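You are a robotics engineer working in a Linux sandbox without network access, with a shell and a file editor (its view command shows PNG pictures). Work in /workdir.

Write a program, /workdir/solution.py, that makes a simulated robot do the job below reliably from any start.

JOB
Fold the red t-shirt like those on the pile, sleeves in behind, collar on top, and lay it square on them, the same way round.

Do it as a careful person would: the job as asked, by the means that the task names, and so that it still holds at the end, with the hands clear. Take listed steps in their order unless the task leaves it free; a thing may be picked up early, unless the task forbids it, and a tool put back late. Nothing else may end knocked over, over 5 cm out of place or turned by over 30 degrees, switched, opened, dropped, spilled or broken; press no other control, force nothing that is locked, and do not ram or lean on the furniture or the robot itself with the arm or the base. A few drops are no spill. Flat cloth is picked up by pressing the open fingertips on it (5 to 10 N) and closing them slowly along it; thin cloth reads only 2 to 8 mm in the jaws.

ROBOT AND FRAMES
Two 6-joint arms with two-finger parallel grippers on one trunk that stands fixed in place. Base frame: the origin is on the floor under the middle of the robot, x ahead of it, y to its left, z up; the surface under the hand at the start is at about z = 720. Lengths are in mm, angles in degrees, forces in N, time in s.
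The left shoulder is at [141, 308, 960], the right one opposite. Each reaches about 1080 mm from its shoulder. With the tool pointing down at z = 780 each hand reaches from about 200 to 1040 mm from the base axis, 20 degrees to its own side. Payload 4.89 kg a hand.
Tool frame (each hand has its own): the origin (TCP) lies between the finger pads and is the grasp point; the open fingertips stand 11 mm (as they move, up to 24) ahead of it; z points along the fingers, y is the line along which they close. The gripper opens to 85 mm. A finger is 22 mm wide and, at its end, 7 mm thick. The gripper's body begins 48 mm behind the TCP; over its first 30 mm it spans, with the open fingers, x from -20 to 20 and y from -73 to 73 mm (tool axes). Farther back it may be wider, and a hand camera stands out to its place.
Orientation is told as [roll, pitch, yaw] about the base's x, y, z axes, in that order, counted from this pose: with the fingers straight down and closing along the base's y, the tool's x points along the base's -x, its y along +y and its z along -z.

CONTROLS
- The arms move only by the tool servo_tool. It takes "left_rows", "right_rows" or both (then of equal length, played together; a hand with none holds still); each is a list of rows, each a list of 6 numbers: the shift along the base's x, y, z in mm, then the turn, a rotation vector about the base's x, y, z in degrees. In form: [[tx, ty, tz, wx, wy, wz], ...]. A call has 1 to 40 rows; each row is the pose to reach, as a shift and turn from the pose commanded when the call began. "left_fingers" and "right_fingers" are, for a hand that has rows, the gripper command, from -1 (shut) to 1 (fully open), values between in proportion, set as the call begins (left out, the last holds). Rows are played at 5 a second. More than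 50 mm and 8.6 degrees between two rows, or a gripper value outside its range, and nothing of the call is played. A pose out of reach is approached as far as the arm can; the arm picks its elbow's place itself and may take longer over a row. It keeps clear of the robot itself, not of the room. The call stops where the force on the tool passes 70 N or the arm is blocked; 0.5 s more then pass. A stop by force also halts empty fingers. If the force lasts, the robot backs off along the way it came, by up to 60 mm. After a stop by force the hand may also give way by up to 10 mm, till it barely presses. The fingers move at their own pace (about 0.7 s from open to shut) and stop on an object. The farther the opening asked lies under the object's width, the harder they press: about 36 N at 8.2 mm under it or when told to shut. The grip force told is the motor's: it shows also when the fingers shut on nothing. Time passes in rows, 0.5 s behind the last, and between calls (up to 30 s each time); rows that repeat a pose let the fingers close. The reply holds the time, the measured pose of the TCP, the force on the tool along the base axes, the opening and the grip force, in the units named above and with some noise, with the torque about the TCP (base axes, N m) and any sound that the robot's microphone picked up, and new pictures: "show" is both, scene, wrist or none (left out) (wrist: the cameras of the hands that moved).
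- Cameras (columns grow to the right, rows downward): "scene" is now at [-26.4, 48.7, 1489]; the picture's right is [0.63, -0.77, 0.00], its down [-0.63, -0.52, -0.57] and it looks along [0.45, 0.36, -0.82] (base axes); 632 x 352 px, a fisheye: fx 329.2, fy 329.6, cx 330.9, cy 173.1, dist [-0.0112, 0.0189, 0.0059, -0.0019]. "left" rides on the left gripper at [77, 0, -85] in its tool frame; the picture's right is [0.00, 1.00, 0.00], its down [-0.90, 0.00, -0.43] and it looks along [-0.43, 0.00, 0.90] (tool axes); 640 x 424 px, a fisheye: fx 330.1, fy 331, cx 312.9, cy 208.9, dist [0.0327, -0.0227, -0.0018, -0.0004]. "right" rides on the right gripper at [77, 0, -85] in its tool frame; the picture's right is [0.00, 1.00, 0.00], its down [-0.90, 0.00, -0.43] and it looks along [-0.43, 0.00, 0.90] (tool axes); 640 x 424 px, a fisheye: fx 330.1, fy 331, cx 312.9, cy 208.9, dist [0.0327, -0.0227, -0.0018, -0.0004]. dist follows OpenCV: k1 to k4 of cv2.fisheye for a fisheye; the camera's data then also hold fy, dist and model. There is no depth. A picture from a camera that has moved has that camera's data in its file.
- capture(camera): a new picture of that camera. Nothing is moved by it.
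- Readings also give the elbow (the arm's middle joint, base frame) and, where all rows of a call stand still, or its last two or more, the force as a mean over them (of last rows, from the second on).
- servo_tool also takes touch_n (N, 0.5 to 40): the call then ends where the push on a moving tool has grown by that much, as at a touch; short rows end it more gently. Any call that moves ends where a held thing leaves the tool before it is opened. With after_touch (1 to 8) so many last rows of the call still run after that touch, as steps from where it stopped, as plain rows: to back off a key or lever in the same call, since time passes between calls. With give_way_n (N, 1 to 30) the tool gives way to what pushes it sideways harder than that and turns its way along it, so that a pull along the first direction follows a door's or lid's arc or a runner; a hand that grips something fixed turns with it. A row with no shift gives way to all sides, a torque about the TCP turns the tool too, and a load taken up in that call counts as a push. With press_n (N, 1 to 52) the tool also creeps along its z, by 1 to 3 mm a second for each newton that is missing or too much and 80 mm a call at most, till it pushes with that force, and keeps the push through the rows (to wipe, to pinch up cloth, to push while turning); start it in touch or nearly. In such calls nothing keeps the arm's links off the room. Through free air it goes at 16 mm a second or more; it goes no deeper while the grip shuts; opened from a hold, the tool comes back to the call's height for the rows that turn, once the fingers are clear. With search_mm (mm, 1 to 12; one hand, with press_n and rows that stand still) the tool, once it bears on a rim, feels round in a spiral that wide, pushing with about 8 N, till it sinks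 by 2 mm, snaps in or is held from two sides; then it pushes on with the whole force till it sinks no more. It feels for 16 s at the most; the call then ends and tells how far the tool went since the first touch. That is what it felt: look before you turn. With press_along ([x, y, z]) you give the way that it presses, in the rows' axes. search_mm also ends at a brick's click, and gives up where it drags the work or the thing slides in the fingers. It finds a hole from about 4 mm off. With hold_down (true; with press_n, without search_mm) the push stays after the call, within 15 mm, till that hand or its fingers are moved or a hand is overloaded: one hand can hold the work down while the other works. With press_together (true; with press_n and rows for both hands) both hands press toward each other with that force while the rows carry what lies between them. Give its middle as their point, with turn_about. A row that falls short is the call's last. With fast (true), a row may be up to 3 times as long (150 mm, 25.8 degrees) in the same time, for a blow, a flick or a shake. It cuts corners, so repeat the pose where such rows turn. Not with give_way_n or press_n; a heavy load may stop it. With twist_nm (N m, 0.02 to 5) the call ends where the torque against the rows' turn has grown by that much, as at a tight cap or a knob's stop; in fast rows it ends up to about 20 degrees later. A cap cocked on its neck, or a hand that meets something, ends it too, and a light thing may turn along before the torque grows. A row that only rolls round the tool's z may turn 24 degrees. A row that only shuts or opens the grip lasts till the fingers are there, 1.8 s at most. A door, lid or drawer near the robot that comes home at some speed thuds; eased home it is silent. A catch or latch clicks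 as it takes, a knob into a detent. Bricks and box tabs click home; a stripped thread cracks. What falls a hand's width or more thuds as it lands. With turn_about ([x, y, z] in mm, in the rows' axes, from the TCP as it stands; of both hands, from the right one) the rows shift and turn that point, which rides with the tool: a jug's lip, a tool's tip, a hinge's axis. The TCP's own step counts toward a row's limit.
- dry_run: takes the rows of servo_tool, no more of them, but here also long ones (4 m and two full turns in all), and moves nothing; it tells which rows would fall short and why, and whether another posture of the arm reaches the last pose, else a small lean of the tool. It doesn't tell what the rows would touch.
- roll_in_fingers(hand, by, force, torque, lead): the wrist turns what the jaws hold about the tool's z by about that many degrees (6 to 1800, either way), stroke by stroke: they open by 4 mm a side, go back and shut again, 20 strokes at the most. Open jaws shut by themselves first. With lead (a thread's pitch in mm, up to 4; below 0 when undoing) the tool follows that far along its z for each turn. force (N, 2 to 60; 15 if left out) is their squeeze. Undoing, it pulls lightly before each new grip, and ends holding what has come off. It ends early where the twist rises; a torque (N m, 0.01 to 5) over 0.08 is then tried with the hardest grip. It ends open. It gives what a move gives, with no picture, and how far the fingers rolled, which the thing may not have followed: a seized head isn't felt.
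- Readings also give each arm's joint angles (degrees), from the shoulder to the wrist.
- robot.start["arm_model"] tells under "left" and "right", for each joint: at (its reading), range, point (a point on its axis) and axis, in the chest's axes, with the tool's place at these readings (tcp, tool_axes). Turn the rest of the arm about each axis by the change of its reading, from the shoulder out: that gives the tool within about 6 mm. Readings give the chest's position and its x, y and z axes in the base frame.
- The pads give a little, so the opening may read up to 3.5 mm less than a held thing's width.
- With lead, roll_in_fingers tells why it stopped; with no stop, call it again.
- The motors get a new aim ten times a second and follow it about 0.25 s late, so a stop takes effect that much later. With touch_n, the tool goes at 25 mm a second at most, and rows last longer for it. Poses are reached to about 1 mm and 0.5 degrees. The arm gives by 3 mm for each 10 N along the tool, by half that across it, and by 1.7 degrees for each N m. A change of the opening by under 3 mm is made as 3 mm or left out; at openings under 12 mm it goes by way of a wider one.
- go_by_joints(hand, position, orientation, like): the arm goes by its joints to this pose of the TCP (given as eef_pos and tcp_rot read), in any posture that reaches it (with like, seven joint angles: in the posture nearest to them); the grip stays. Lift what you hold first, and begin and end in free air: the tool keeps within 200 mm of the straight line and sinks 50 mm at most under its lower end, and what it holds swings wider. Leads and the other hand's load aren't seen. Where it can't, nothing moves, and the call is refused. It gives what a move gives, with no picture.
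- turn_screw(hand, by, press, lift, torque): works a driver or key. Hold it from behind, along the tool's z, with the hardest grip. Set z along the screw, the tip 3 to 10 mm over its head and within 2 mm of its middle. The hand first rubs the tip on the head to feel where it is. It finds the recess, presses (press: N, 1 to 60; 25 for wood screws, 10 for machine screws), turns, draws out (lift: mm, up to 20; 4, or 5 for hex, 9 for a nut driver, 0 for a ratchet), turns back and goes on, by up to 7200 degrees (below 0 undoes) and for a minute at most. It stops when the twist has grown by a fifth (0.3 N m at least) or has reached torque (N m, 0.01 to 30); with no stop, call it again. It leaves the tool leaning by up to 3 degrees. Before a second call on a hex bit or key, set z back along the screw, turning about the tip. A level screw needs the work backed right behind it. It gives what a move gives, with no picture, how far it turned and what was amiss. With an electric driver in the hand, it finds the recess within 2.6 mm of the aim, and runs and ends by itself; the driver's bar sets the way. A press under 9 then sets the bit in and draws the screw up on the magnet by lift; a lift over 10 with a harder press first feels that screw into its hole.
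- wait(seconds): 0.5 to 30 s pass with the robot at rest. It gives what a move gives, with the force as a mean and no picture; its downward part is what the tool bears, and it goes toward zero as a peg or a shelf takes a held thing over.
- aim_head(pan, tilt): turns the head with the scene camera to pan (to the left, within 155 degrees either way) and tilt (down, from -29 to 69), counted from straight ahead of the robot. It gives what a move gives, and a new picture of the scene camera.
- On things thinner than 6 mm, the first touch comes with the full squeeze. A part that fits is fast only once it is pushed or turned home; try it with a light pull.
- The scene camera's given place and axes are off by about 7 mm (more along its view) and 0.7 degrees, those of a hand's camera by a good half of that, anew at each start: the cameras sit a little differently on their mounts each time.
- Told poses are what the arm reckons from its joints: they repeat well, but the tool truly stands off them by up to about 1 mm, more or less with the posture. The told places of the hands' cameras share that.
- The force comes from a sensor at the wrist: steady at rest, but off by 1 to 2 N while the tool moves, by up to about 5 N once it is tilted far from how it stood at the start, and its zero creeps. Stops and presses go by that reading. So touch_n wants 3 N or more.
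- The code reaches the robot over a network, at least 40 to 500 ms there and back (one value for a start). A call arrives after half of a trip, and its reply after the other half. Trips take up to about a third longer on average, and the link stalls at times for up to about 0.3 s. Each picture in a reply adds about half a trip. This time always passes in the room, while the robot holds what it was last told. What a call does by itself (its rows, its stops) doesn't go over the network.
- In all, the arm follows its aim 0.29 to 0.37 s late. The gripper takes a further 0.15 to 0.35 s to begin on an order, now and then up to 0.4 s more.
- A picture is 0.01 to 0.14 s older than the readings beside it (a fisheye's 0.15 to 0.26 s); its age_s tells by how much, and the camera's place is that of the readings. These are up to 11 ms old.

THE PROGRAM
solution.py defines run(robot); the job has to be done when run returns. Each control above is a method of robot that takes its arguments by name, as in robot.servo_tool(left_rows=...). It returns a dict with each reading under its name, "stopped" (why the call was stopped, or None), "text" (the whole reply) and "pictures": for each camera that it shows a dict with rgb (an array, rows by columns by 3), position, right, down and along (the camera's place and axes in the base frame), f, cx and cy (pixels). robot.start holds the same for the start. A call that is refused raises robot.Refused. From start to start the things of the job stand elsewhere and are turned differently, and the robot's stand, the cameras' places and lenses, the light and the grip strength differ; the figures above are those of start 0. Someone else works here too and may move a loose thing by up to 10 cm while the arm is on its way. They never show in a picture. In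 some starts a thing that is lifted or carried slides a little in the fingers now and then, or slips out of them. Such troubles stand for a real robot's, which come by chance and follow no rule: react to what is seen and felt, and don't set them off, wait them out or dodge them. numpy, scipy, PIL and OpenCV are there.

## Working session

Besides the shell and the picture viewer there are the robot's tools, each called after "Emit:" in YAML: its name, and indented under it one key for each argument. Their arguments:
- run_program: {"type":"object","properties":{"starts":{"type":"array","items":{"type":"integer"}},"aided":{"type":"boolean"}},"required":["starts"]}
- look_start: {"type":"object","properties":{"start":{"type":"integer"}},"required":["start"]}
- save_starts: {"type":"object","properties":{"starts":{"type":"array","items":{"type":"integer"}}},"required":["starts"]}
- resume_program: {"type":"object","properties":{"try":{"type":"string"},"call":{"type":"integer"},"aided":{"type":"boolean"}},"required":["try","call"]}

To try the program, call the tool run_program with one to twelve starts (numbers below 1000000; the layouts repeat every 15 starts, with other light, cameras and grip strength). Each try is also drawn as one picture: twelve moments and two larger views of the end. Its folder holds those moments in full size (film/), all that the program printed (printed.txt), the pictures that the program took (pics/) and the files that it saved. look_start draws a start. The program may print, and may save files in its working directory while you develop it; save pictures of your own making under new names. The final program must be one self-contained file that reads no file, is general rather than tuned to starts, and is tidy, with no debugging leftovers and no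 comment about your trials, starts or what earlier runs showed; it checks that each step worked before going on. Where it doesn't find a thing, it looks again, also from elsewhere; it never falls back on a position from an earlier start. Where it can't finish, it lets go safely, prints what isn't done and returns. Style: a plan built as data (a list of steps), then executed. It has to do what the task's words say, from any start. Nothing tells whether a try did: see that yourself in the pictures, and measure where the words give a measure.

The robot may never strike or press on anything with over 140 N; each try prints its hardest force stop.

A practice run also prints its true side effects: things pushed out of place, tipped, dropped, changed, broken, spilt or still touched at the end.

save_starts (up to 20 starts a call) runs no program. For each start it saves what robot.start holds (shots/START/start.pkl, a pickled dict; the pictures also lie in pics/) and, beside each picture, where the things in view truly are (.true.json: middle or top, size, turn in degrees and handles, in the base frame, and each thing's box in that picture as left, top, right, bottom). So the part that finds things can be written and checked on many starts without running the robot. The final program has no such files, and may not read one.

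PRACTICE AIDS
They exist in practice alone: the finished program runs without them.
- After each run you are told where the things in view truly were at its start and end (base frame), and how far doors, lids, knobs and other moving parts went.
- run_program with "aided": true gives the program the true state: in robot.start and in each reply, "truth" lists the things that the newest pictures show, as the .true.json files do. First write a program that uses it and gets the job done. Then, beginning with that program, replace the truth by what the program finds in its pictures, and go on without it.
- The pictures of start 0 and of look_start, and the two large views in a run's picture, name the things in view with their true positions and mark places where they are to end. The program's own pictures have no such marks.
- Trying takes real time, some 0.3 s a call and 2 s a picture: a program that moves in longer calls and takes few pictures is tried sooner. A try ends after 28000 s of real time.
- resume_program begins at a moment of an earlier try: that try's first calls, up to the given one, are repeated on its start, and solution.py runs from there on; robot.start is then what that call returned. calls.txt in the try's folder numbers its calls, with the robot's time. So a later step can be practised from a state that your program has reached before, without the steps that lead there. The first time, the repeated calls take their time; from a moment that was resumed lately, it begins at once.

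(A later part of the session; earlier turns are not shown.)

```bash
cd /workdir && wc -l src/* && cat src/10_head* src/20_arm* src/30_motion*
```

```text
  122 src/10_head.py
  149 src/20_arm.py
  107 src/30_motion.py
  127 src/40_vision.py
  211 src/45_shapes.py
  198 src/50_eyes.py
  312 src/60_handling.py
  361 src/70_job.py
 1587 total
"""Fold a crumpled red t-shirt and lay it square on the pile of folded ones.

Lengths are in mm and angles in degrees, in the robot's base frame. A hand's pose is
[x, y, z, yaw, lean x, lean y]: the lean is how far, and which way, the fingers point off the vertical.
"""
import collections
import contextlib
import copy
import itertools

import cv2
import numpy as np
from scipy import ndimage, optimize
from scipy.spatial import cKDTree
from scipy.spatial.transform import Rotation

HANDS = ("left", "right")
TABLE = 720.0            # about the height of the work surface
WALL_TOP = 1060.0        # the walls behind the mat and to its left are this high
CLUTTER_TOP = 830.0      # to its right lie things up to this height, and behind them stands a card that leans back
PLATE_FRONT = 170.0      # the plate that carries the arms ends here ...
PLATE_SIDE = 580.0       # ... and here,
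PLATE_TOP = 800.0        # and is this high
LOOK_Z = 1220.0          # the hands look down from this height
HOVER_Z = 850.0          # and travel no lower than this
OPEN = 85.0              # the jaws' widest opening
FINGER = 22.0            # a finger's width


class Trouble(Exception):
    """A step did not work out."""


class Missed(Trouble):
    """The shirt was not picked up, so the step can be begun again."""


class NoRoom(Trouble):
    """The hands can't make this move."""


def other(hand):
    return HANDS[hand == "left"]


# ---------------------------------------------------------------- geometry

def norm(v):
    return np.sqrt(dot(v, v))


def unit(v):
    v = np.asarray(v, float)
    return v / (norm(v)[..., None] + 1e-9)


def heading(angle):
    a = np.radians(angle)
    return np.stack([np.cos(a), np.sin(a)], -1)


def bearing(v):
    v = np.asarray(v)
    return np.degrees(np.arctan2(v[..., 1], v[..., 0]))


def left_of(v):
    v = np.asarray(v)
    return np.stack([-v[..., 1], v[..., 0]], -1)


def dot(a, b):
    return np.einsum("...i,...i", a, b)


def wrap(angle, period=360.0):
    return (angle + period / 2) % period - period / 2


def pose(xy, z, yaw, lean=(0.0, 0.0)):
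    """A pose, or an array of them if any argument is an array."""
    xy, lean = np.asarray(xy, float), np.asarray(lean, float)
    return np.stack(np.broadcast_arrays(xy[..., 0], xy[..., 1], z, yaw, lean[..., 0], lean[..., 1]), -1)


def raised(p, z):
    return pose(p[..., :2], z, p[..., 3], p[..., 4:])


def tool_axes(p):
    """The tool's x, y and z at a pose, as the columns of a matrix."""
    way, (cos, sin) = unit(p[..., 4:]), np.split(heading(norm(p[..., 4:])), 2, -1)
    tilt = np.concatenate([(cos - 1) * way, sin], -1)
    level = [np.concatenate([v, 0 * sin], -1) + dot(v, way)[..., None] * tilt
             for v in (-heading(p[..., 3]), heading(p[..., 3] + 90))]
    return np.stack([*level, np.concatenate([sin * way, -cos], -1)], -1)


def tips_of(p, opening=0.0):
    """The place between the fingertips at a pose."""
    return p[..., :3] + fingertip_reach(opening) * tool_axes(p)[..., 2]


def with_tips_at(xy, z, yaw, lean=(0.0, 0.0), opening=0.0):
    p = pose(xy, z, yaw, lean)
    p[..., :3] += p[..., :3] - tips_of(p, opening)
    return p


def pose_from_reading(position, angles, yaw_near):
    turn = Rotation.from_euler("xyz", angles, degrees=True)
    down = turn.apply([0, 0, -1])
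    lean = unit(down[:2]) * np.degrees(np.arccos(np.clip(-down[2], -1, 1)))
    upright = Rotation.from_rotvec([lean[1], -lean[0], 0], degrees=True).inv() * turn
    yaw = bearing(upright.apply([1, 0, 0]))
    return pose(position[:2], position[2], yaw_near + wrap(yaw - yaw_near), lean)


def fingertip_reach(opening):
    """How far the fingertips stand ahead of the TCP."""
    return 24.0 - 13.0 * (opening / OPEN) ** 2


# ---------------------------------------------------------------- arms

class Arm:
    """Where an arm's parts are for a given hand pose, in the elbow-up posture."""

    HAND_BALLS = np.array([[0, 0, 0, 22], [0, 38, -55, 32], [0, -38, -55, 32], [0, 0, -110, 45],
                           [77, 0, -95, 35], [0, 0, -175, 42], [0, 0, -252, 47]], float)
    RADII = np.r_[HAND_BALLS[:, 3], 50, 62, 66, 66, 66, 85, 85, 85, 85, 93]

    def __init__(self, model, chest):
        at = np.array(model["point"], float)
        self.base = at[0] + chest
        self.side = np.sign(at[0, 1])
        axis = np.array(model["axis"][1], float)
        self.offset = abs((at[5] - at[0]) @ axis)
        in_plane = at - np.outer(at @ axis, axis)
        self.upper, self.fore = norm(in_plane[3] - in_plane[1]), norm(in_plane[4] - in_plane[3])
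        self.wrist = norm(at[6] - at[5]) / np.sqrt(2)
        self.tool = self.wrist + norm(np.array(model["tcp"]) - at[6])

    def azimuth(self, xy):
        """The direction of the arm's plane with the wrist over this place."""
        v = np.asarray(xy) - self.base[:2]
        return bearing(v) + self.side * np.degrees(np.arcsin(self.offset / np.maximum(norm(v), self.offset)))

    def balls(self, p):
        """The middles of balls that cover hand and arm, and the room left before the arm's limits."""
        axes = tool_axes(p)
        hand = p[..., None, :3] + self.HAND_BALLS[:, :3] @ np.swapaxes(axes, -1, -2)
        along = axes[..., 2]
        knuckle = p[..., :3] - self.tool * along
        azimuth = self.azimuth(knuckle[..., :2])
        flat = np.zeros(azimuth.shape + (1,))
        out = np.concatenate([heading(azimuth), flat], -1)
        across = np.concatenate([heading(azimuth + 90), flat], -1)
        link = unit(np.cross(along, across))
        inner = knuckle - self.wrist * link
        outer = inner + self.side * self.offset * across
        u, h = dot(outer - self.base, out), outer[..., 2] - self.base[2]
        span = np.hypot(u, h)
        rise = np.arctan2(h, u) + np.arccos(np.clip((self.upper ** 2 + span ** 2 - self.fore ** 2)
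                                                    / (2 * self.upper * span + 1e-9), -1, 1))
        elbow = self.base + self.upper * (out * np.cos(rise)[..., None] + np.sin(rise)[..., None] * [0, 0, 1])
        beside = -self.side * self.offset * across
        arm = np.stack([inner, outer] + [outer + (elbow - outer) * s for s in (0.25, 0.5, 0.75, 1.0)]
                       + [self.base + beside + (elbow - self.base) * s for s in (1.0, 0.67, 0.33, 0.0)], -2)
        roll = np.degrees(np.arctan2(dot(np.cross(link, axes[..., 0]), along), -dot(link, axes[..., 0])))
        rough = p[..., 3] - azimuth
        roll = rough + wrap(roll - rough)
        room = np.minimum.reduce([self.upper + self.fore - 15 - span, span - 150, u - 90, 3 * (168 - abs(roll)),
                                  3 * (68 - np.degrees(np.arcsin(np.minimum(abs(dot(along, across)), 1))))])
        return np.concatenate([hand, arm], -2), room

    def leaning_to_reach(self, poses):
        """Poses with the hand leaning about its fingertips, outward or inward, as far as it takes to be within reach."""
        p = np.array(poses, float).reshape(-1, 6)
        far, tips, short = norm(p[:, :2] - self.base[:2]) > 450, tips_of(p), np.arange(len(p))
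        step = np.where(far, 4, -4)[:, None] * unit(p[:, :2] - self.base[:2])
        for turn in range(18):
            short = short[(self.balls(p[short])[1] < 12) & (norm(p[short, 4:]) < 60) & (far[short] | (turn < 4))]
            if not len(short):
                break
            p[short, 4:] += step[short]
            p[short, :3] += tips[short] - tips_of(p[short])
        return p.reshape(np.shape(poses))


class Room:
    """The mat, what stands round it and the pile on it: how much room they leave for hands and cloth."""

    def __init__(self, arms):
        self.arms = arms
        self.middle = np.array([600.0, 0.0])
        self.mat = self.pile = None
        self.pile_top = TABLE

    def set_mat(self, mat):
        """Keep the mat, facing across its short way and away from the robot."""
        across = mat.forward if mat.size[0] < mat.size[1] else left_of(mat.forward)
        self.mat, self.middle = mat.facing(across * dot(across, mat.origin)), mat.origin

    def on_mat(self, xy):
        """How far a place lies inside the part of the mat that is in front of the robot."""
        return np.minimum(-self.mat.distance(xy), np.maximum(xy[..., 0] - PLATE_FRONT, abs(xy[..., 1]) - PLATE_SIDE))

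    def for_cloth(self, xy):
        """The distance from a place to the nearest thing that cloth should not lie on."""
        return np.minimum(self.on_mat(xy), self.pile.distance(xy) - 25)

    def floor(self, xy):
        """The highest thing that open fingers may meet at this place."""
        return self.pile_top if self.pile is not None and self.pile.distance(xy) < 65 else TABLE

    def rest_pose(self, hand, aside=0.0):
        arm = self.arms[hand]
        azimuth = bearing(self.middle - arm.base[:2]) + 45 * arm.side + aside
        return pose(arm.base[:2] + 430 * heading(azimuth), LOOK_Z, azimuth)

    def free(self, points):
        """The distance from points to the robot's plate and to what stands round the mat."""
        x, y, z = np.moveaxis(points, -1, 0)
        plate = np.maximum.reduce([x - PLATE_FRONT, abs(y) - PLATE_SIDE, z - PLATE_TOP])
        if self.mat is None:
            return plate
        (back, end), (along, across) = self.mat.size / 2, np.moveaxis(self.mat.local(points[..., :2]), -1, 0)
        clutter = np.minimum(z - CLUTTER_TOP, 0.45 * (z - TABLE) - 0.89 * (along - 20))
        round_mat = np.minimum.reduce([back - along, end - across, np.maximum(end + across, clutter)])
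        return np.minimum(plate, np.maximum(round_mat, z - WALL_TOP))

    def _round_arm(self, balls):
        margins = np.r_[np.zeros(7), np.full(5, 12)]
        room = (self.free(balls[..., :12, :]) - Arm.RADII[:12] - margins).min(-1)
        table = (balls[..., 1:, 2] - Arm.RADII[1:]).min(-1) - TABLE
        return np.minimum(room, 4 * table)

    def for_hands(self, poses):
        """The least room that the hands' poses leave, to the arms' limits, the walls and each other. A hand with none rests."""
        (left, left_reach), (right, right_reach) = (self.arms[hand].balls(poses.get(hand, self.rest_pose(hand))) for hand in HANDS)
        gaps = norm(left[..., :, None, :] - right[..., None, :, :]) - Arm.RADII[:, None] - Arm.RADII
        return np.min(np.broadcast_arrays(left_reach, right_reach, self._round_arm(left), self._round_arm(right),
                                          gaps.min((-1, -2)) - 10), 0)

    def for_two(self, places, z, period=180, parted=0.0):
        """The room for two hands over two places, turned along the line between them, for both ways to share them."""
        rooms = []
        for hands in (HANDS, HANDS[::-1]):
            poses = {}
            for hand, xy, facing in zip(hands, places, places[::-1]):
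                azimuth = self.arms[hand].azimuth(xy)
                poses[hand] = pose(xy, z, azimuth + wrap(bearing(facing - xy) - azimuth, period), parted * unit(facing - xy))
                if z > HOVER_Z:
                    poses[hand] = self.arms[hand].leaning_to_reach(poses[hand])
            rooms.append(self.for_hands(poses))
        return np.array(rooms)

    def for_lift(self, stations):
        """Like for_two, for hands close together across a folded shirt, through stations of (frame, how far along, height)."""
        return np.min(np.broadcast_arrays(*(self.for_two([frame.at(along, 68), frame.at(along, -68)], z, 360, 8 * (z > HOVER_Z))
                                            for frame, along, z in stations)), 0)

    def places(self, step=40.0, turn=15.0):
        """Places on the free part of the mat, each with every direction."""
        ticks = np.arange(-640.0, 641.0, step)
        xy = self.middle + np.stack(np.meshgrid(ticks, ticks), -1).reshape(-1, 2)
        xy = xy[self.for_cloth(xy) > 100]
        angles = np.arange(-180.0, 180.0, turn)
        return np.repeat(xy, len(angles), 0), np.tile(angles, len(xy))


# ---------------------------------------------------------------- motion

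class Hands:
    """Moves the two hands through poses and keeps their latest readings."""

    def __init__(self, robot):
        self.robot, self.reading = robot, robot.start
        chest = np.array(robot.start["chest position"], float)
        self.arms = {hand: Arm(robot.start["arm_model"][hand], chest) for hand in HANDS}
        self.room = Room(self.arms)
        self.at = {hand: self.measured(hand) for hand in HANDS}

    def measured(self, hand):
        joints = self.reading[hand + "_joint angles"]
        return pose_from_reading(self.reading[hand + "_eef_pos"], self.reading[hand + "_tcp_rot"],
                                 self.arms[hand].side * (joints[6] - joints[0]))

    def opening(self, hand):
        return self.reading[hand + "_gripper_width"]

    def rows(self, paths, speed, spin):
        """Poses at five a second along the paths, which have equally many waypoints."""
        ways = {hand: np.vstack([self.at[hand], path]) for hand, path in paths.items()}
        legs = np.stack([np.diff(way, axis=0) for way in ways.values()])
        turns = np.hypot(legs[..., 3], norm(legs[..., 4:]))
        times = np.maximum(norm(legs[..., :3]) / speed, turns / spin).max(0) * 5
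        times = np.r_[0, np.cumsum(np.where(times < 0.01, 1.0, times))]
        ticks = np.linspace(0, times[-1], int(np.ceil(times[-1] - 1e-6)) + 1)[1:]
        return {hand: np.stack([np.interp(ticks, times, part) for part in way.T], -1) for hand, way in ways.items()}

    def steps_to(self, hand, poses):
        """Poses as the shifts and turns that lead to them from where the hand is."""
        origin = self.at[hand]
        turn = Rotation.from_matrix(tool_axes(poses) @ tool_axes(origin).T).as_rotvec(degrees=True)
        return np.c_[poses[:, :3] - origin[:3], turn].round(3).tolist()

    def can_follow(self, paths):
        reply = self.robot.dry_run(**{hand + "_rows": self.steps_to(hand, path) for hand, path in paths.items()})
        return "would fall short" not in reply["text"]

    def move(self, paths, speed=240.0, spin=35.0, grips=None, **options):
        """Move along waypoints. Tells whether the move went to its end."""
        return self.play(self.rows(paths, speed, spin), grips, **options)

    def play(self, rows, grips=None, **options):
        count, first = len(next(iter(rows.values()))), 0
        while first < count:
            turned = np.max([abs(way[first:first + 40, 3] - self.at[hand][3]) for hand, way in rows.items()], 0)
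            last = first + int(np.sum(np.maximum.accumulate(turned) < 160))
            call = dict(options)
            for hand, way in rows.items():
                call[hand + "_rows"] = self.steps_to(hand, way[first:last])
            for hand, opening in (grips or {}).items():
                call[hand + "_fingers"] = 2 * opening / OPEN - 1
            self.reading, grips = self.robot.servo_tool(**call), None
            astray = False
            for hand, way in rows.items():
                off = self.measured(hand) - way[last - 1]
                lost = norm(off[:3]) > 15 or norm(off[3:]) > 5
                pressed = "press_n" in options
                self.at[hand] = self.measured(hand) if lost or pressed or self.reading["stopped"] else way[last - 1]
                astray |= lost and not pressed
            if astray or self.reading["stopped"]:
                return False
            first = last
        return True

    def grip(self, grips, **options):
        self.move({hand: [self.at[hand]] for hand in grips}, grips=grips, **options)

    def swing(self, hand, start, goal, floor):
        """Waypoints from one pose to another: up to the floor, round the arm's base and down."""
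        arm = self.arms[hand]
        ends = [raised(p, max(p[2], floor)) for p in (start, goal)]
        share = np.linspace(0, 1, 7)
        way = ends[0] + np.outer(share, ends[1] - ends[0])
        radial = np.array([p[:2] - arm.base[:2] for p in ends])
        way[:, :2] = arm.base[:2] + (np.interp(share, (0, 1), norm(radial))[:, None]
                                     * heading(np.interp(share, (0, 1), bearing(radial))))
        way[1:-1] = arm.leaning_to_reach(way[1:-1])
        return np.vstack([way, goal])

    def travel(self, goals, grips=None):
        """Bring empty hands to poses, by the first of several routes that keeps them clear. A hand with none rests."""
        rest = {hand: self.room.rest_pose(hand) for hand in HANDS}
        goals = {**rest, **goals}
        routes = [[goals], *([{hand: goals[hand]} for hand in order] for order in (HANDS, HANDS[::-1])),
                  *([{b: rest[b]}, {a: goals[a]}, {b: goals[b]}] for a, b in (HANDS, HANDS[::-1])), [rest, goals]]
        best = None
        for route, floor in itertools.product(routes, (HOVER_Z, 1000.0)):
            at, legs, room = dict(self.at), [], np.inf
            for stage in route:
                legs.append({hand: self.swing(hand, at[hand], goal, floor) for hand, goal in stage.items()})
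                room = min(room, self.room.for_hands({**at, **legs[-1]})[:-1].min())
                at.update(stage)
            if best is None or room > best[0] + 3:
                best = room, legs
            if room > 5:
                break
        if best[0] < min(self.room.for_hands(self.at), 0) - 25:
            raise NoRoom("the hands have no clear way there")
        for leg in best[1]:
            opening = {hand: width for hand, width in (grips or {}).items() if hand in leg}
            if not self.move(leg, speed=400, spin=80, grips=opening, fast=True):
                raise Trouble("an arm did not get where it was sent")
```

```bash
cd /workdir && cat src/40_vision* src/45_shapes*
```

```text
# ---------------------------------------------------------------- pictures

def box_corners(x, y, z):
    return np.array(list(itertools.product(x, y, z)), float)


class Picture:
    """A fisheye picture and the camera that took it."""

    def __init__(self, data, hand_pose=None, opening=OPEN):
        self.rgb = np.asarray(data["rgb"])
        self.origin = np.array(data["position"], float)
        self.axes = np.array([data["right"], data["down"], data["along"]], float)
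        self.focal = np.array([data["f"], data.get("fy", data["f"])])
        self.centre = np.array([data["cx"], data["cy"]])
        self.dist = np.r_[np.array(data.get("dist", np.zeros(4)))[::-1], 1.0]
        self.clear = np.zeros(self.rgb.shape[:2], np.uint8)
        cv2.circle(self.clear, tuple(self.centre.astype(int)), int(self.focal[0]), 1, -1)
        self.clear[[0, -1]] = self.clear[:, [0, -1]] = 0
        if hand_pose is not None:
            for box in self.gripper_boxes(opening):
                shadow = self.project(hand_pose[:3] + box @ tool_axes(hand_pose).T)
                cv2.fillConvexPoly(self.clear, cv2.convexHull(shadow.astype(np.int32)), 0)

    @staticmethod
    def gripper_boxes(opening):
        pad, tip = opening / 2, fingertip_reach(opening)
        yield box_corners((-22, 22), (-80, 80), (-80, -52))
        for side in (1, -1):
            yield box_corners((-14, 14), side * np.array([pad - 5, pad + 16]), (-30, tip + 5))
            yield box_corners((-20, 20), side * np.array([pad - 15, pad + 34]), (-60, -20))

    def _bent(self, angle):
        return angle * np.polyval(self.dist, angle ** 2)

    def project(self, points):
        v = (points - self.origin) @ self.axes.T
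        radius = norm(v[..., :2]) + 1e-9
        angle = np.minimum(np.arctan2(radius, v[..., 2]), 1.45)
        return self.centre + self.focal * v[..., :2] * (self._bent(angle) / radius)[..., None]

    def rays(self, pixels):
        q = (pixels - self.centre) / self.focal
        angle = bent = norm(q)
        for _ in range(6):
            angle = angle + bent - self._bent(angle)
        return np.concatenate([unit(q) * np.sin(angle)[..., None], np.cos(angle)[..., None]], -1) @ self.axes

    def on_plane(self, pixels, z):
        rays = self.rays(pixels)
        return self.origin[:2] + rays[..., :2] * ((z - self.origin[2]) / rays[..., 2:])


class TopView:
    """Pictures laid out on a level plane, rows along x and columns along y; earlier pictures lie on top."""

    def __init__(self, pictures, middle, half, z, cell):
        self.cell, self.z, self.origin = cell, z, np.asarray(middle, float) - half
        ticks = np.arange(0, 2 * half, cell)
        points = np.stack(np.meshgrid(ticks + self.origin[0], ticks + self.origin[1], [z], indexing="ij"), -1)[:, :, 0]
        self.rgb = np.zeros(points.shape, np.uint8)
        self.seen = np.zeros(points.shape[:2], bool)
        for picture in pictures:
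            pixels = picture.project(points).astype(np.float32)
            fresh = (cv2.remap(picture.clear, pixels, None, cv2.INTER_NEAREST) > 0) & ~self.seen
            self.rgb[fresh] = cv2.remap(picture.rgb, pixels, None, cv2.INTER_LINEAR)[fresh]
            self.seen |= fresh
        self.colours, self.grid = Colours(self.rgb), points[..., :2]

    def place(self, cells):
        return self.origin + self.cell * np.asarray(cells, float)

    def cells(self, places):
        return (np.asarray(places) - self.origin) / self.cell

    def points(self, mask):
        return self.place(np.argwhere(mask))

    def sample(self, values, places):
        cells = np.moveaxis(self.cells(places), -1, 0)
        return ndimage.map_coordinates(values, cells, output=float, order=1, mode="nearest")

    def cut_off(self, mask):
        """The places where a patch runs out of sight."""
        return self.points(mask & ndimage.binary_dilation(~self.seen, iterations=3, border_value=1))

    def outline(self, mask):
        contours, _ = cv2.findContours(mask.astype(np.uint8), cv2.RETR_EXTERNAL, cv2.CHAIN_APPROX_NONE)
        ring = self.place(max(contours, key=len)[:, 0, ::-1])
        ring = ndimage.gaussian_filter1d(ring, 1.5, axis=0, mode="wrap")
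        if dot(left_of(ring), np.roll(ring, -1, 0)).sum() < 0:
            ring = ring[::-1]
        return Outline(resampled(np.vstack([ring, ring[:1]]), Outline.STEP)[:-1])


def resampled(line, step):
    length = np.r_[0, np.cumsum(norm(np.diff(line, axis=0)))]
    ticks = np.linspace(0, length[-1], max(int(round(length[-1] / step)), 1) + 1)
    return np.stack([np.interp(ticks, length, part) for part in line.T], -1)


class Colours:
    """Sorts the cells of a view by colour, relative to how the mat looks in it."""

    def __init__(self, rgb):
        smooth = cv2.GaussianBlur(rgb.astype(np.float32) / 255, (0, 0), 0.8)
        self.hue, self.saturation, self.value = hue, saturation, value = np.moveaxis(
            cv2.cvtColor(smooth, cv2.COLOR_RGB2HSV), -1, 0)
        self.red = (abs(wrap(hue + 3)) < 19) & (saturation > 0.28) & (value > 0.08)
        blue = (abs(hue - 214) < 19) & (saturation > 0.2) & (value > 0.08)
        mat_hue, mat_saturation = (np.median(hue[blue]), np.percentile(saturation[blue], 70)) if blue.any() else (210, 0.5)
        self.mat = (abs(hue - mat_hue) < 12) & (saturation > 0.68 * mat_saturation) & (value > 0.08)
        self.dyed = (abs(wrap(hue - mat_hue)) > 13) & (saturation > 0.3) & (value > 0.15) & ~self.red


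def largest_patch(mask, cleaning=1):
    labels, count = ndimage.label(ndimage.binary_opening(mask, iterations=cleaning))
    if count == 0:
        return labels > 0
    return labels == 1 + np.argmax(np.bincount(labels.ravel())[1:])


def hull_of(mask):
    hull = np.zeros(mask.shape, np.uint8)
    cv2.fillConvexPoly(hull, cv2.convexHull(cv2.findNonZero(mask.astype(np.uint8))), 1)
    return hull > 0


# ---------------------------------------------------------------- shapes

class Frame:
    """A place on the table with a direction, or an array of them: `along` runs that way and `across` to its left."""

    def __init__(self, origin, forward):
        self.origin, self.forward = np.asarray(origin, float), np.asarray(forward, float)

    def __getitem__(self, index):
        part = copy.copy(self)
        part.origin, part.forward = self.origin[index], self.forward[index]
        return part

    def local(self, xy):
        return np.stack([dot(xy - self.origin, self.forward), dot(xy - self.origin, left_of(self.forward))], -1)

    def at(self, along, across=0.0):
        along, across = np.asarray(along)[..., None], np.asarray(across)[..., None]
        return self.origin + along * self.forward + across * left_of(self.forward)


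class Rectangle(Frame):
    def __init__(self, middle, forward, length, width):
        super().__init__(middle, forward)
        self.size = np.array([length, width])

    def distance(self, xy):
        outside = abs(self.local(xy)) - self.size / 2
        return norm(np.maximum(outside, 0)) + np.minimum(outside.max(-1), 0)

    def local_corners(self):
        return self.size / 2 * [[1, 1], [-1, 1], [-1, -1], [1, -1]]

    def corners(self):
        return self.at(*self.local_corners().T)

    def facing(self, direction):
        """The same rectangle, with the side that lies most nearly that way as its front."""
        turns = int(np.round(wrap(bearing(direction) - bearing(self.forward)) / 90))
        return Rectangle(self.origin, heading(bearing(self.forward) + 90 * turns), *np.roll(self.size, turns))

    @staticmethod
    def fitted(ring):
        """The rectangle that most of an outline runs along."""
        middle, size, angle = cv2.minAreaRect(ring.astype(np.float32))
        fit = np.r_[middle, angle, size]
        for slack in (12.0, 3.0):
            fit = optimize.least_squares(lambda q: Rectangle(q[:2], heading(q[2]), *q[3:]).distance(ring), fit,
                                         loss="cauchy", f_scale=slack).x
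        return Rectangle(fit[:2], heading(fit[2]), *fit[3:])

    def reaching(self, ring):
        """The same rectangle with its front moved to the foremost point of an outline."""
        back, front = -self.size[0] / 2, self.local(ring)[:, 0].max()
        return Rectangle(self.at((back + front) / 2), self.forward, front - back, self.size[1])


def hollow(shape, ring):
    """How deep an outline dips in the middle of a rectangle's front, as it does at the neck."""
    along, across = shape.local(ring).T
    near, share = along > shape.size[0] / 4, abs(across) / shape.size[1]
    return along[near & (share > 0.2) & (share < 0.36)].max(initial=0) - along[near & (share < 0.08)].max(initial=0)


def folded_shape(ring):
    """The rectangle round a folded shirt, whose front is the side with the neck."""
    box = Rectangle.fitted(ring)
    sides = [box.facing(heading(bearing(box.forward) + turn)) for turn in (0, 90, 180, 270)]
    return max(sides, key=lambda side: hollow(side, ring)).reaching(ring)


class Outline:
    """A closed, counter-clockwise line of points STEP apart."""

    STEP = 4.0

    def __init__(self, ring):
        self.ring, self.tree = ring, cKDTree(ring)
        self.outward = -left_of(unit(np.roll(ring, -2, 0) - np.roll(ring, 2, 0)))
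        self.before = bearing(np.roll(ring, 2, 0) - np.roll(ring, 10, 0))
        self.after = bearing(np.roll(ring, -10, 0) - np.roll(ring, -2, 0))
        self.turn = wrap(bearing(np.roll(ring, -7, 0) - ring) - bearing(ring - np.roll(ring, 7, 0)))
        self.corners = np.flatnonzero((self.turn > 35) & (self.turn == ndimage.maximum_filter1d(self.turn, 11, mode="wrap")))

    def nearest(self, xy):
        return self.ring[self.tree.query(xy)[1]]

    def nearest_corner(self, xy):
        return min(self.ring[self.corners], key=lambda corner: norm(corner - xy))

    def farthest(self, direction):
        return self.ring[np.argmax(self.ring @ direction)]

    def straight_from(self, index):
        """How far the outline runs straight on from one of its points, on the side where that is farther."""
        lengths = []
        for way in (1, -1):
            run = self.ring[(index + way * np.arange(3, 55)) % len(self.ring)]
            off_chord = abs((run - run[0]) @ left_of(unit(run - run[0])).T)
            lengths.append(self.STEP * np.argmax(np.r_[np.triu(off_chord).max(0) > 12, True]))
        return max(lengths)

    def edge(self, frame, outward, within):
        """The straight line along the part that faces one way and lies within bounds in a frame.

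        Gives it as a frame that faces outward, and how far that part stands out from it.
        """
        local = frame.local(self.ring)
        part = self.ring[(self.outward @ outward > 0.3) & (local > within[0]).all(1) & (local < within[1]).all(1)]
        if len(part) < 10:
            raise Trouble("an edge of the shirt is not where it should be")
        *way, x, y = cv2.fitLine(part.astype(np.float32), cv2.DIST_HUBER, 2.0, 0.01, 0.01).ravel()
        line = Frame((x, y), left_of(way) * np.sign(left_of(way) @ outward))
        return line, line.local(part)[:, 0].max()


class Pattern:
    """The outline of the shirt lying flat, in a frame that runs from the middle of the hem to the collar."""

    HEM, ARMPIT, CUFF, TIP, HORN, NAPE = np.array([(0, 160), (262, 160), (238, 203), (320, 250), (428, 54), (412, 0)], float)

    def __init__(self, drawn_in=0.0):
        seam, self.corner = (self.TIP + self.HORN) / 2, self.HEM - (0, drawn_in)
        half = [("hem", (0, 0), self.corner), ("side", self.corner, self.ARMPIT - (40, drawn_in / 2)),
                ("cuff", self.CUFF, self.TIP), ("sleeve", self.TIP, seam), ("shoulder", seam, self.HORN),
                ("neck", self.HORN, self.NAPE)]
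        points, outward, parts = [], [], []
        for (name, start, end), side in itertools.product(half, (1, -1)):
            line = resampled(np.array([start, end], float), 9.0)
            points.append((line[1:] + line[:-1]) / 2 * (1, side))
            outward += [left_of(unit(line[-1] - line[0])) * (1, side)] * len(points[-1])
            parts += [(name, side)] * len(points[-1])
        self.points, self.outward, self.parts = np.vstack(points), np.array(outward), parts

    def chosen(self, names, sides=(1, -1)):
        return np.array([name in names and side in sides for name, side in self.parts])

    def _agreement(self, outline, origins, angles, use):
        frames = Frame(origins[:, None], heading(angles)[:, None])
        points = frames.at(*self.points[use].T)
        outward = frames.at(*self.outward[use].T) - frames.origin
        distance, index = outline.tree.query(points)
        facing = np.clip((dot(outward, outline.outward[index]) - 0.6) / 0.25, 0, 1)
        return points, outward, dot(outline.ring[index] - points, outward), distance, facing

    def agreement(self, outline, frame, use, slack=8.0):
        """Which share of these parts of the pattern runs along the outline."""
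        *_, distance, facing = self._agreement(outline, frame.origin[None], bearing(frame.forward)[None], use)
        return float(np.mean(facing * np.exp(-(distance / slack) ** 4)))

    def _settled(self, outline, origins, angles, use):
        for slack in (25, 25, 20, 15, 12, 9, 7, 7):
            points, outward, off, distance, facing = self._agreement(outline, origins, angles, use)
            weight = facing * np.exp(-(distance / slack) ** 2)
            centres = points.mean(1)
            effect = np.dstack([outward, dot(left_of(points - centres[:, None]), outward) / 200])
            normal = np.einsum("hn,hni,hnj->hij", weight, effect, effect) + 0.3 * np.eye(3)
            step = np.linalg.solve(normal, np.einsum("hn,hni,hn->hi", weight, effect, off)[..., None])[..., 0]
            origins = origins + step[:, :2] + left_of(origins - centres) * step[:, 2:] / 200
            angles = angles + np.degrees(step[:, 2] / 200)
        return origins, angles

    def refit(self, outline, frame, use):
        """The frame near this one in which these parts of the pattern lie on the outline."""
        origins, angles = self._settled(outline, frame.origin[None], bearing(frame.forward)[None], use)
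        return Frame(origins[0], heading(angles[0]))

    def match(self, outline, anchors, use, stray):
        """Lay parts of the pattern on the outline, trying each anchor on each corner. Gives the best frame and score."""
        origins, angles = [], []
        for (anchor, before, after), corner in itertools.product(anchors, outline.corners):
            for angle in (outline.before[corner] - bearing(anchor - before), outline.after[corner] - bearing(after - anchor)):
                origins.append(outline.ring[corner] - Frame((0, 0), heading(angle)).at(*anchor))
                angles.append(angle)
        if not angles:
            return Frame(outline.ring[0], (1, 0)), 0.0
        origins, angles = self._settled(outline, np.array(origins), np.array(angles), use)
        *_, distance, facing = self._agreement(outline, origins, angles, use)
        scores = np.mean(facing * np.exp(-(distance / 8.0) ** 4), 1)
        along, across = np.moveaxis(Frame(origins[:, None], heading(angles)[:, None]).local(outline.ring), -1, 0)
        scores -= np.mean(stray(along, across), 1)
        best = np.argmax(scores)
        return Frame(origins[best], heading(angles[best])), float(scores[best])

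    @staticmethod
    def _anchor(corner, toward_hem, toward_neck, side):
        corner, before, after = (np.array(p) * (1, side) for p in (corner, toward_neck, toward_hem))
        return (corner, before, after) if side > 0 else (corner, after, before)

    @classmethod
    def find_hem(cls, outline):
        """The frame and score of the hem with the sides next to it. Its corners may be drawn in a little."""
        def stray(along, across):
            return 2 * ((along < -20) | (along < 170) & (abs(across) > cls.HEM[1] + 25))

        found = []
        for pattern in map(cls, (0.0, 7.0, 14.0)):
            anchors = [cls._anchor(pattern.corner, (0, 0), cls.ARMPIT, side) for side in (1, -1)]
            found.append(pattern.match(outline, anchors, pattern.chosen(("hem", "side")), stray))
        return max(found, key=lambda match: match[1])

    def find_sleeve(self, outline):
        """The frame, score and side of the sleeve that best shows with its shoulder and the neck."""
        found = []
        for side in (1, -1):
            use = self.chosen(("cuff", "sleeve", "shoulder"), (side,)) | self.chosen(("neck",))
            anchors = [self._anchor(self.TIP, self.CUFF, self.HORN, side), self._anchor(self.CUFF, self.ARMPIT, self.TIP, side)]
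            found.append(self.match(outline, anchors, use, lambda along, across: along > self.HORN[0] + 30) + (side,))
        return max(found, key=lambda match: match[1])
```

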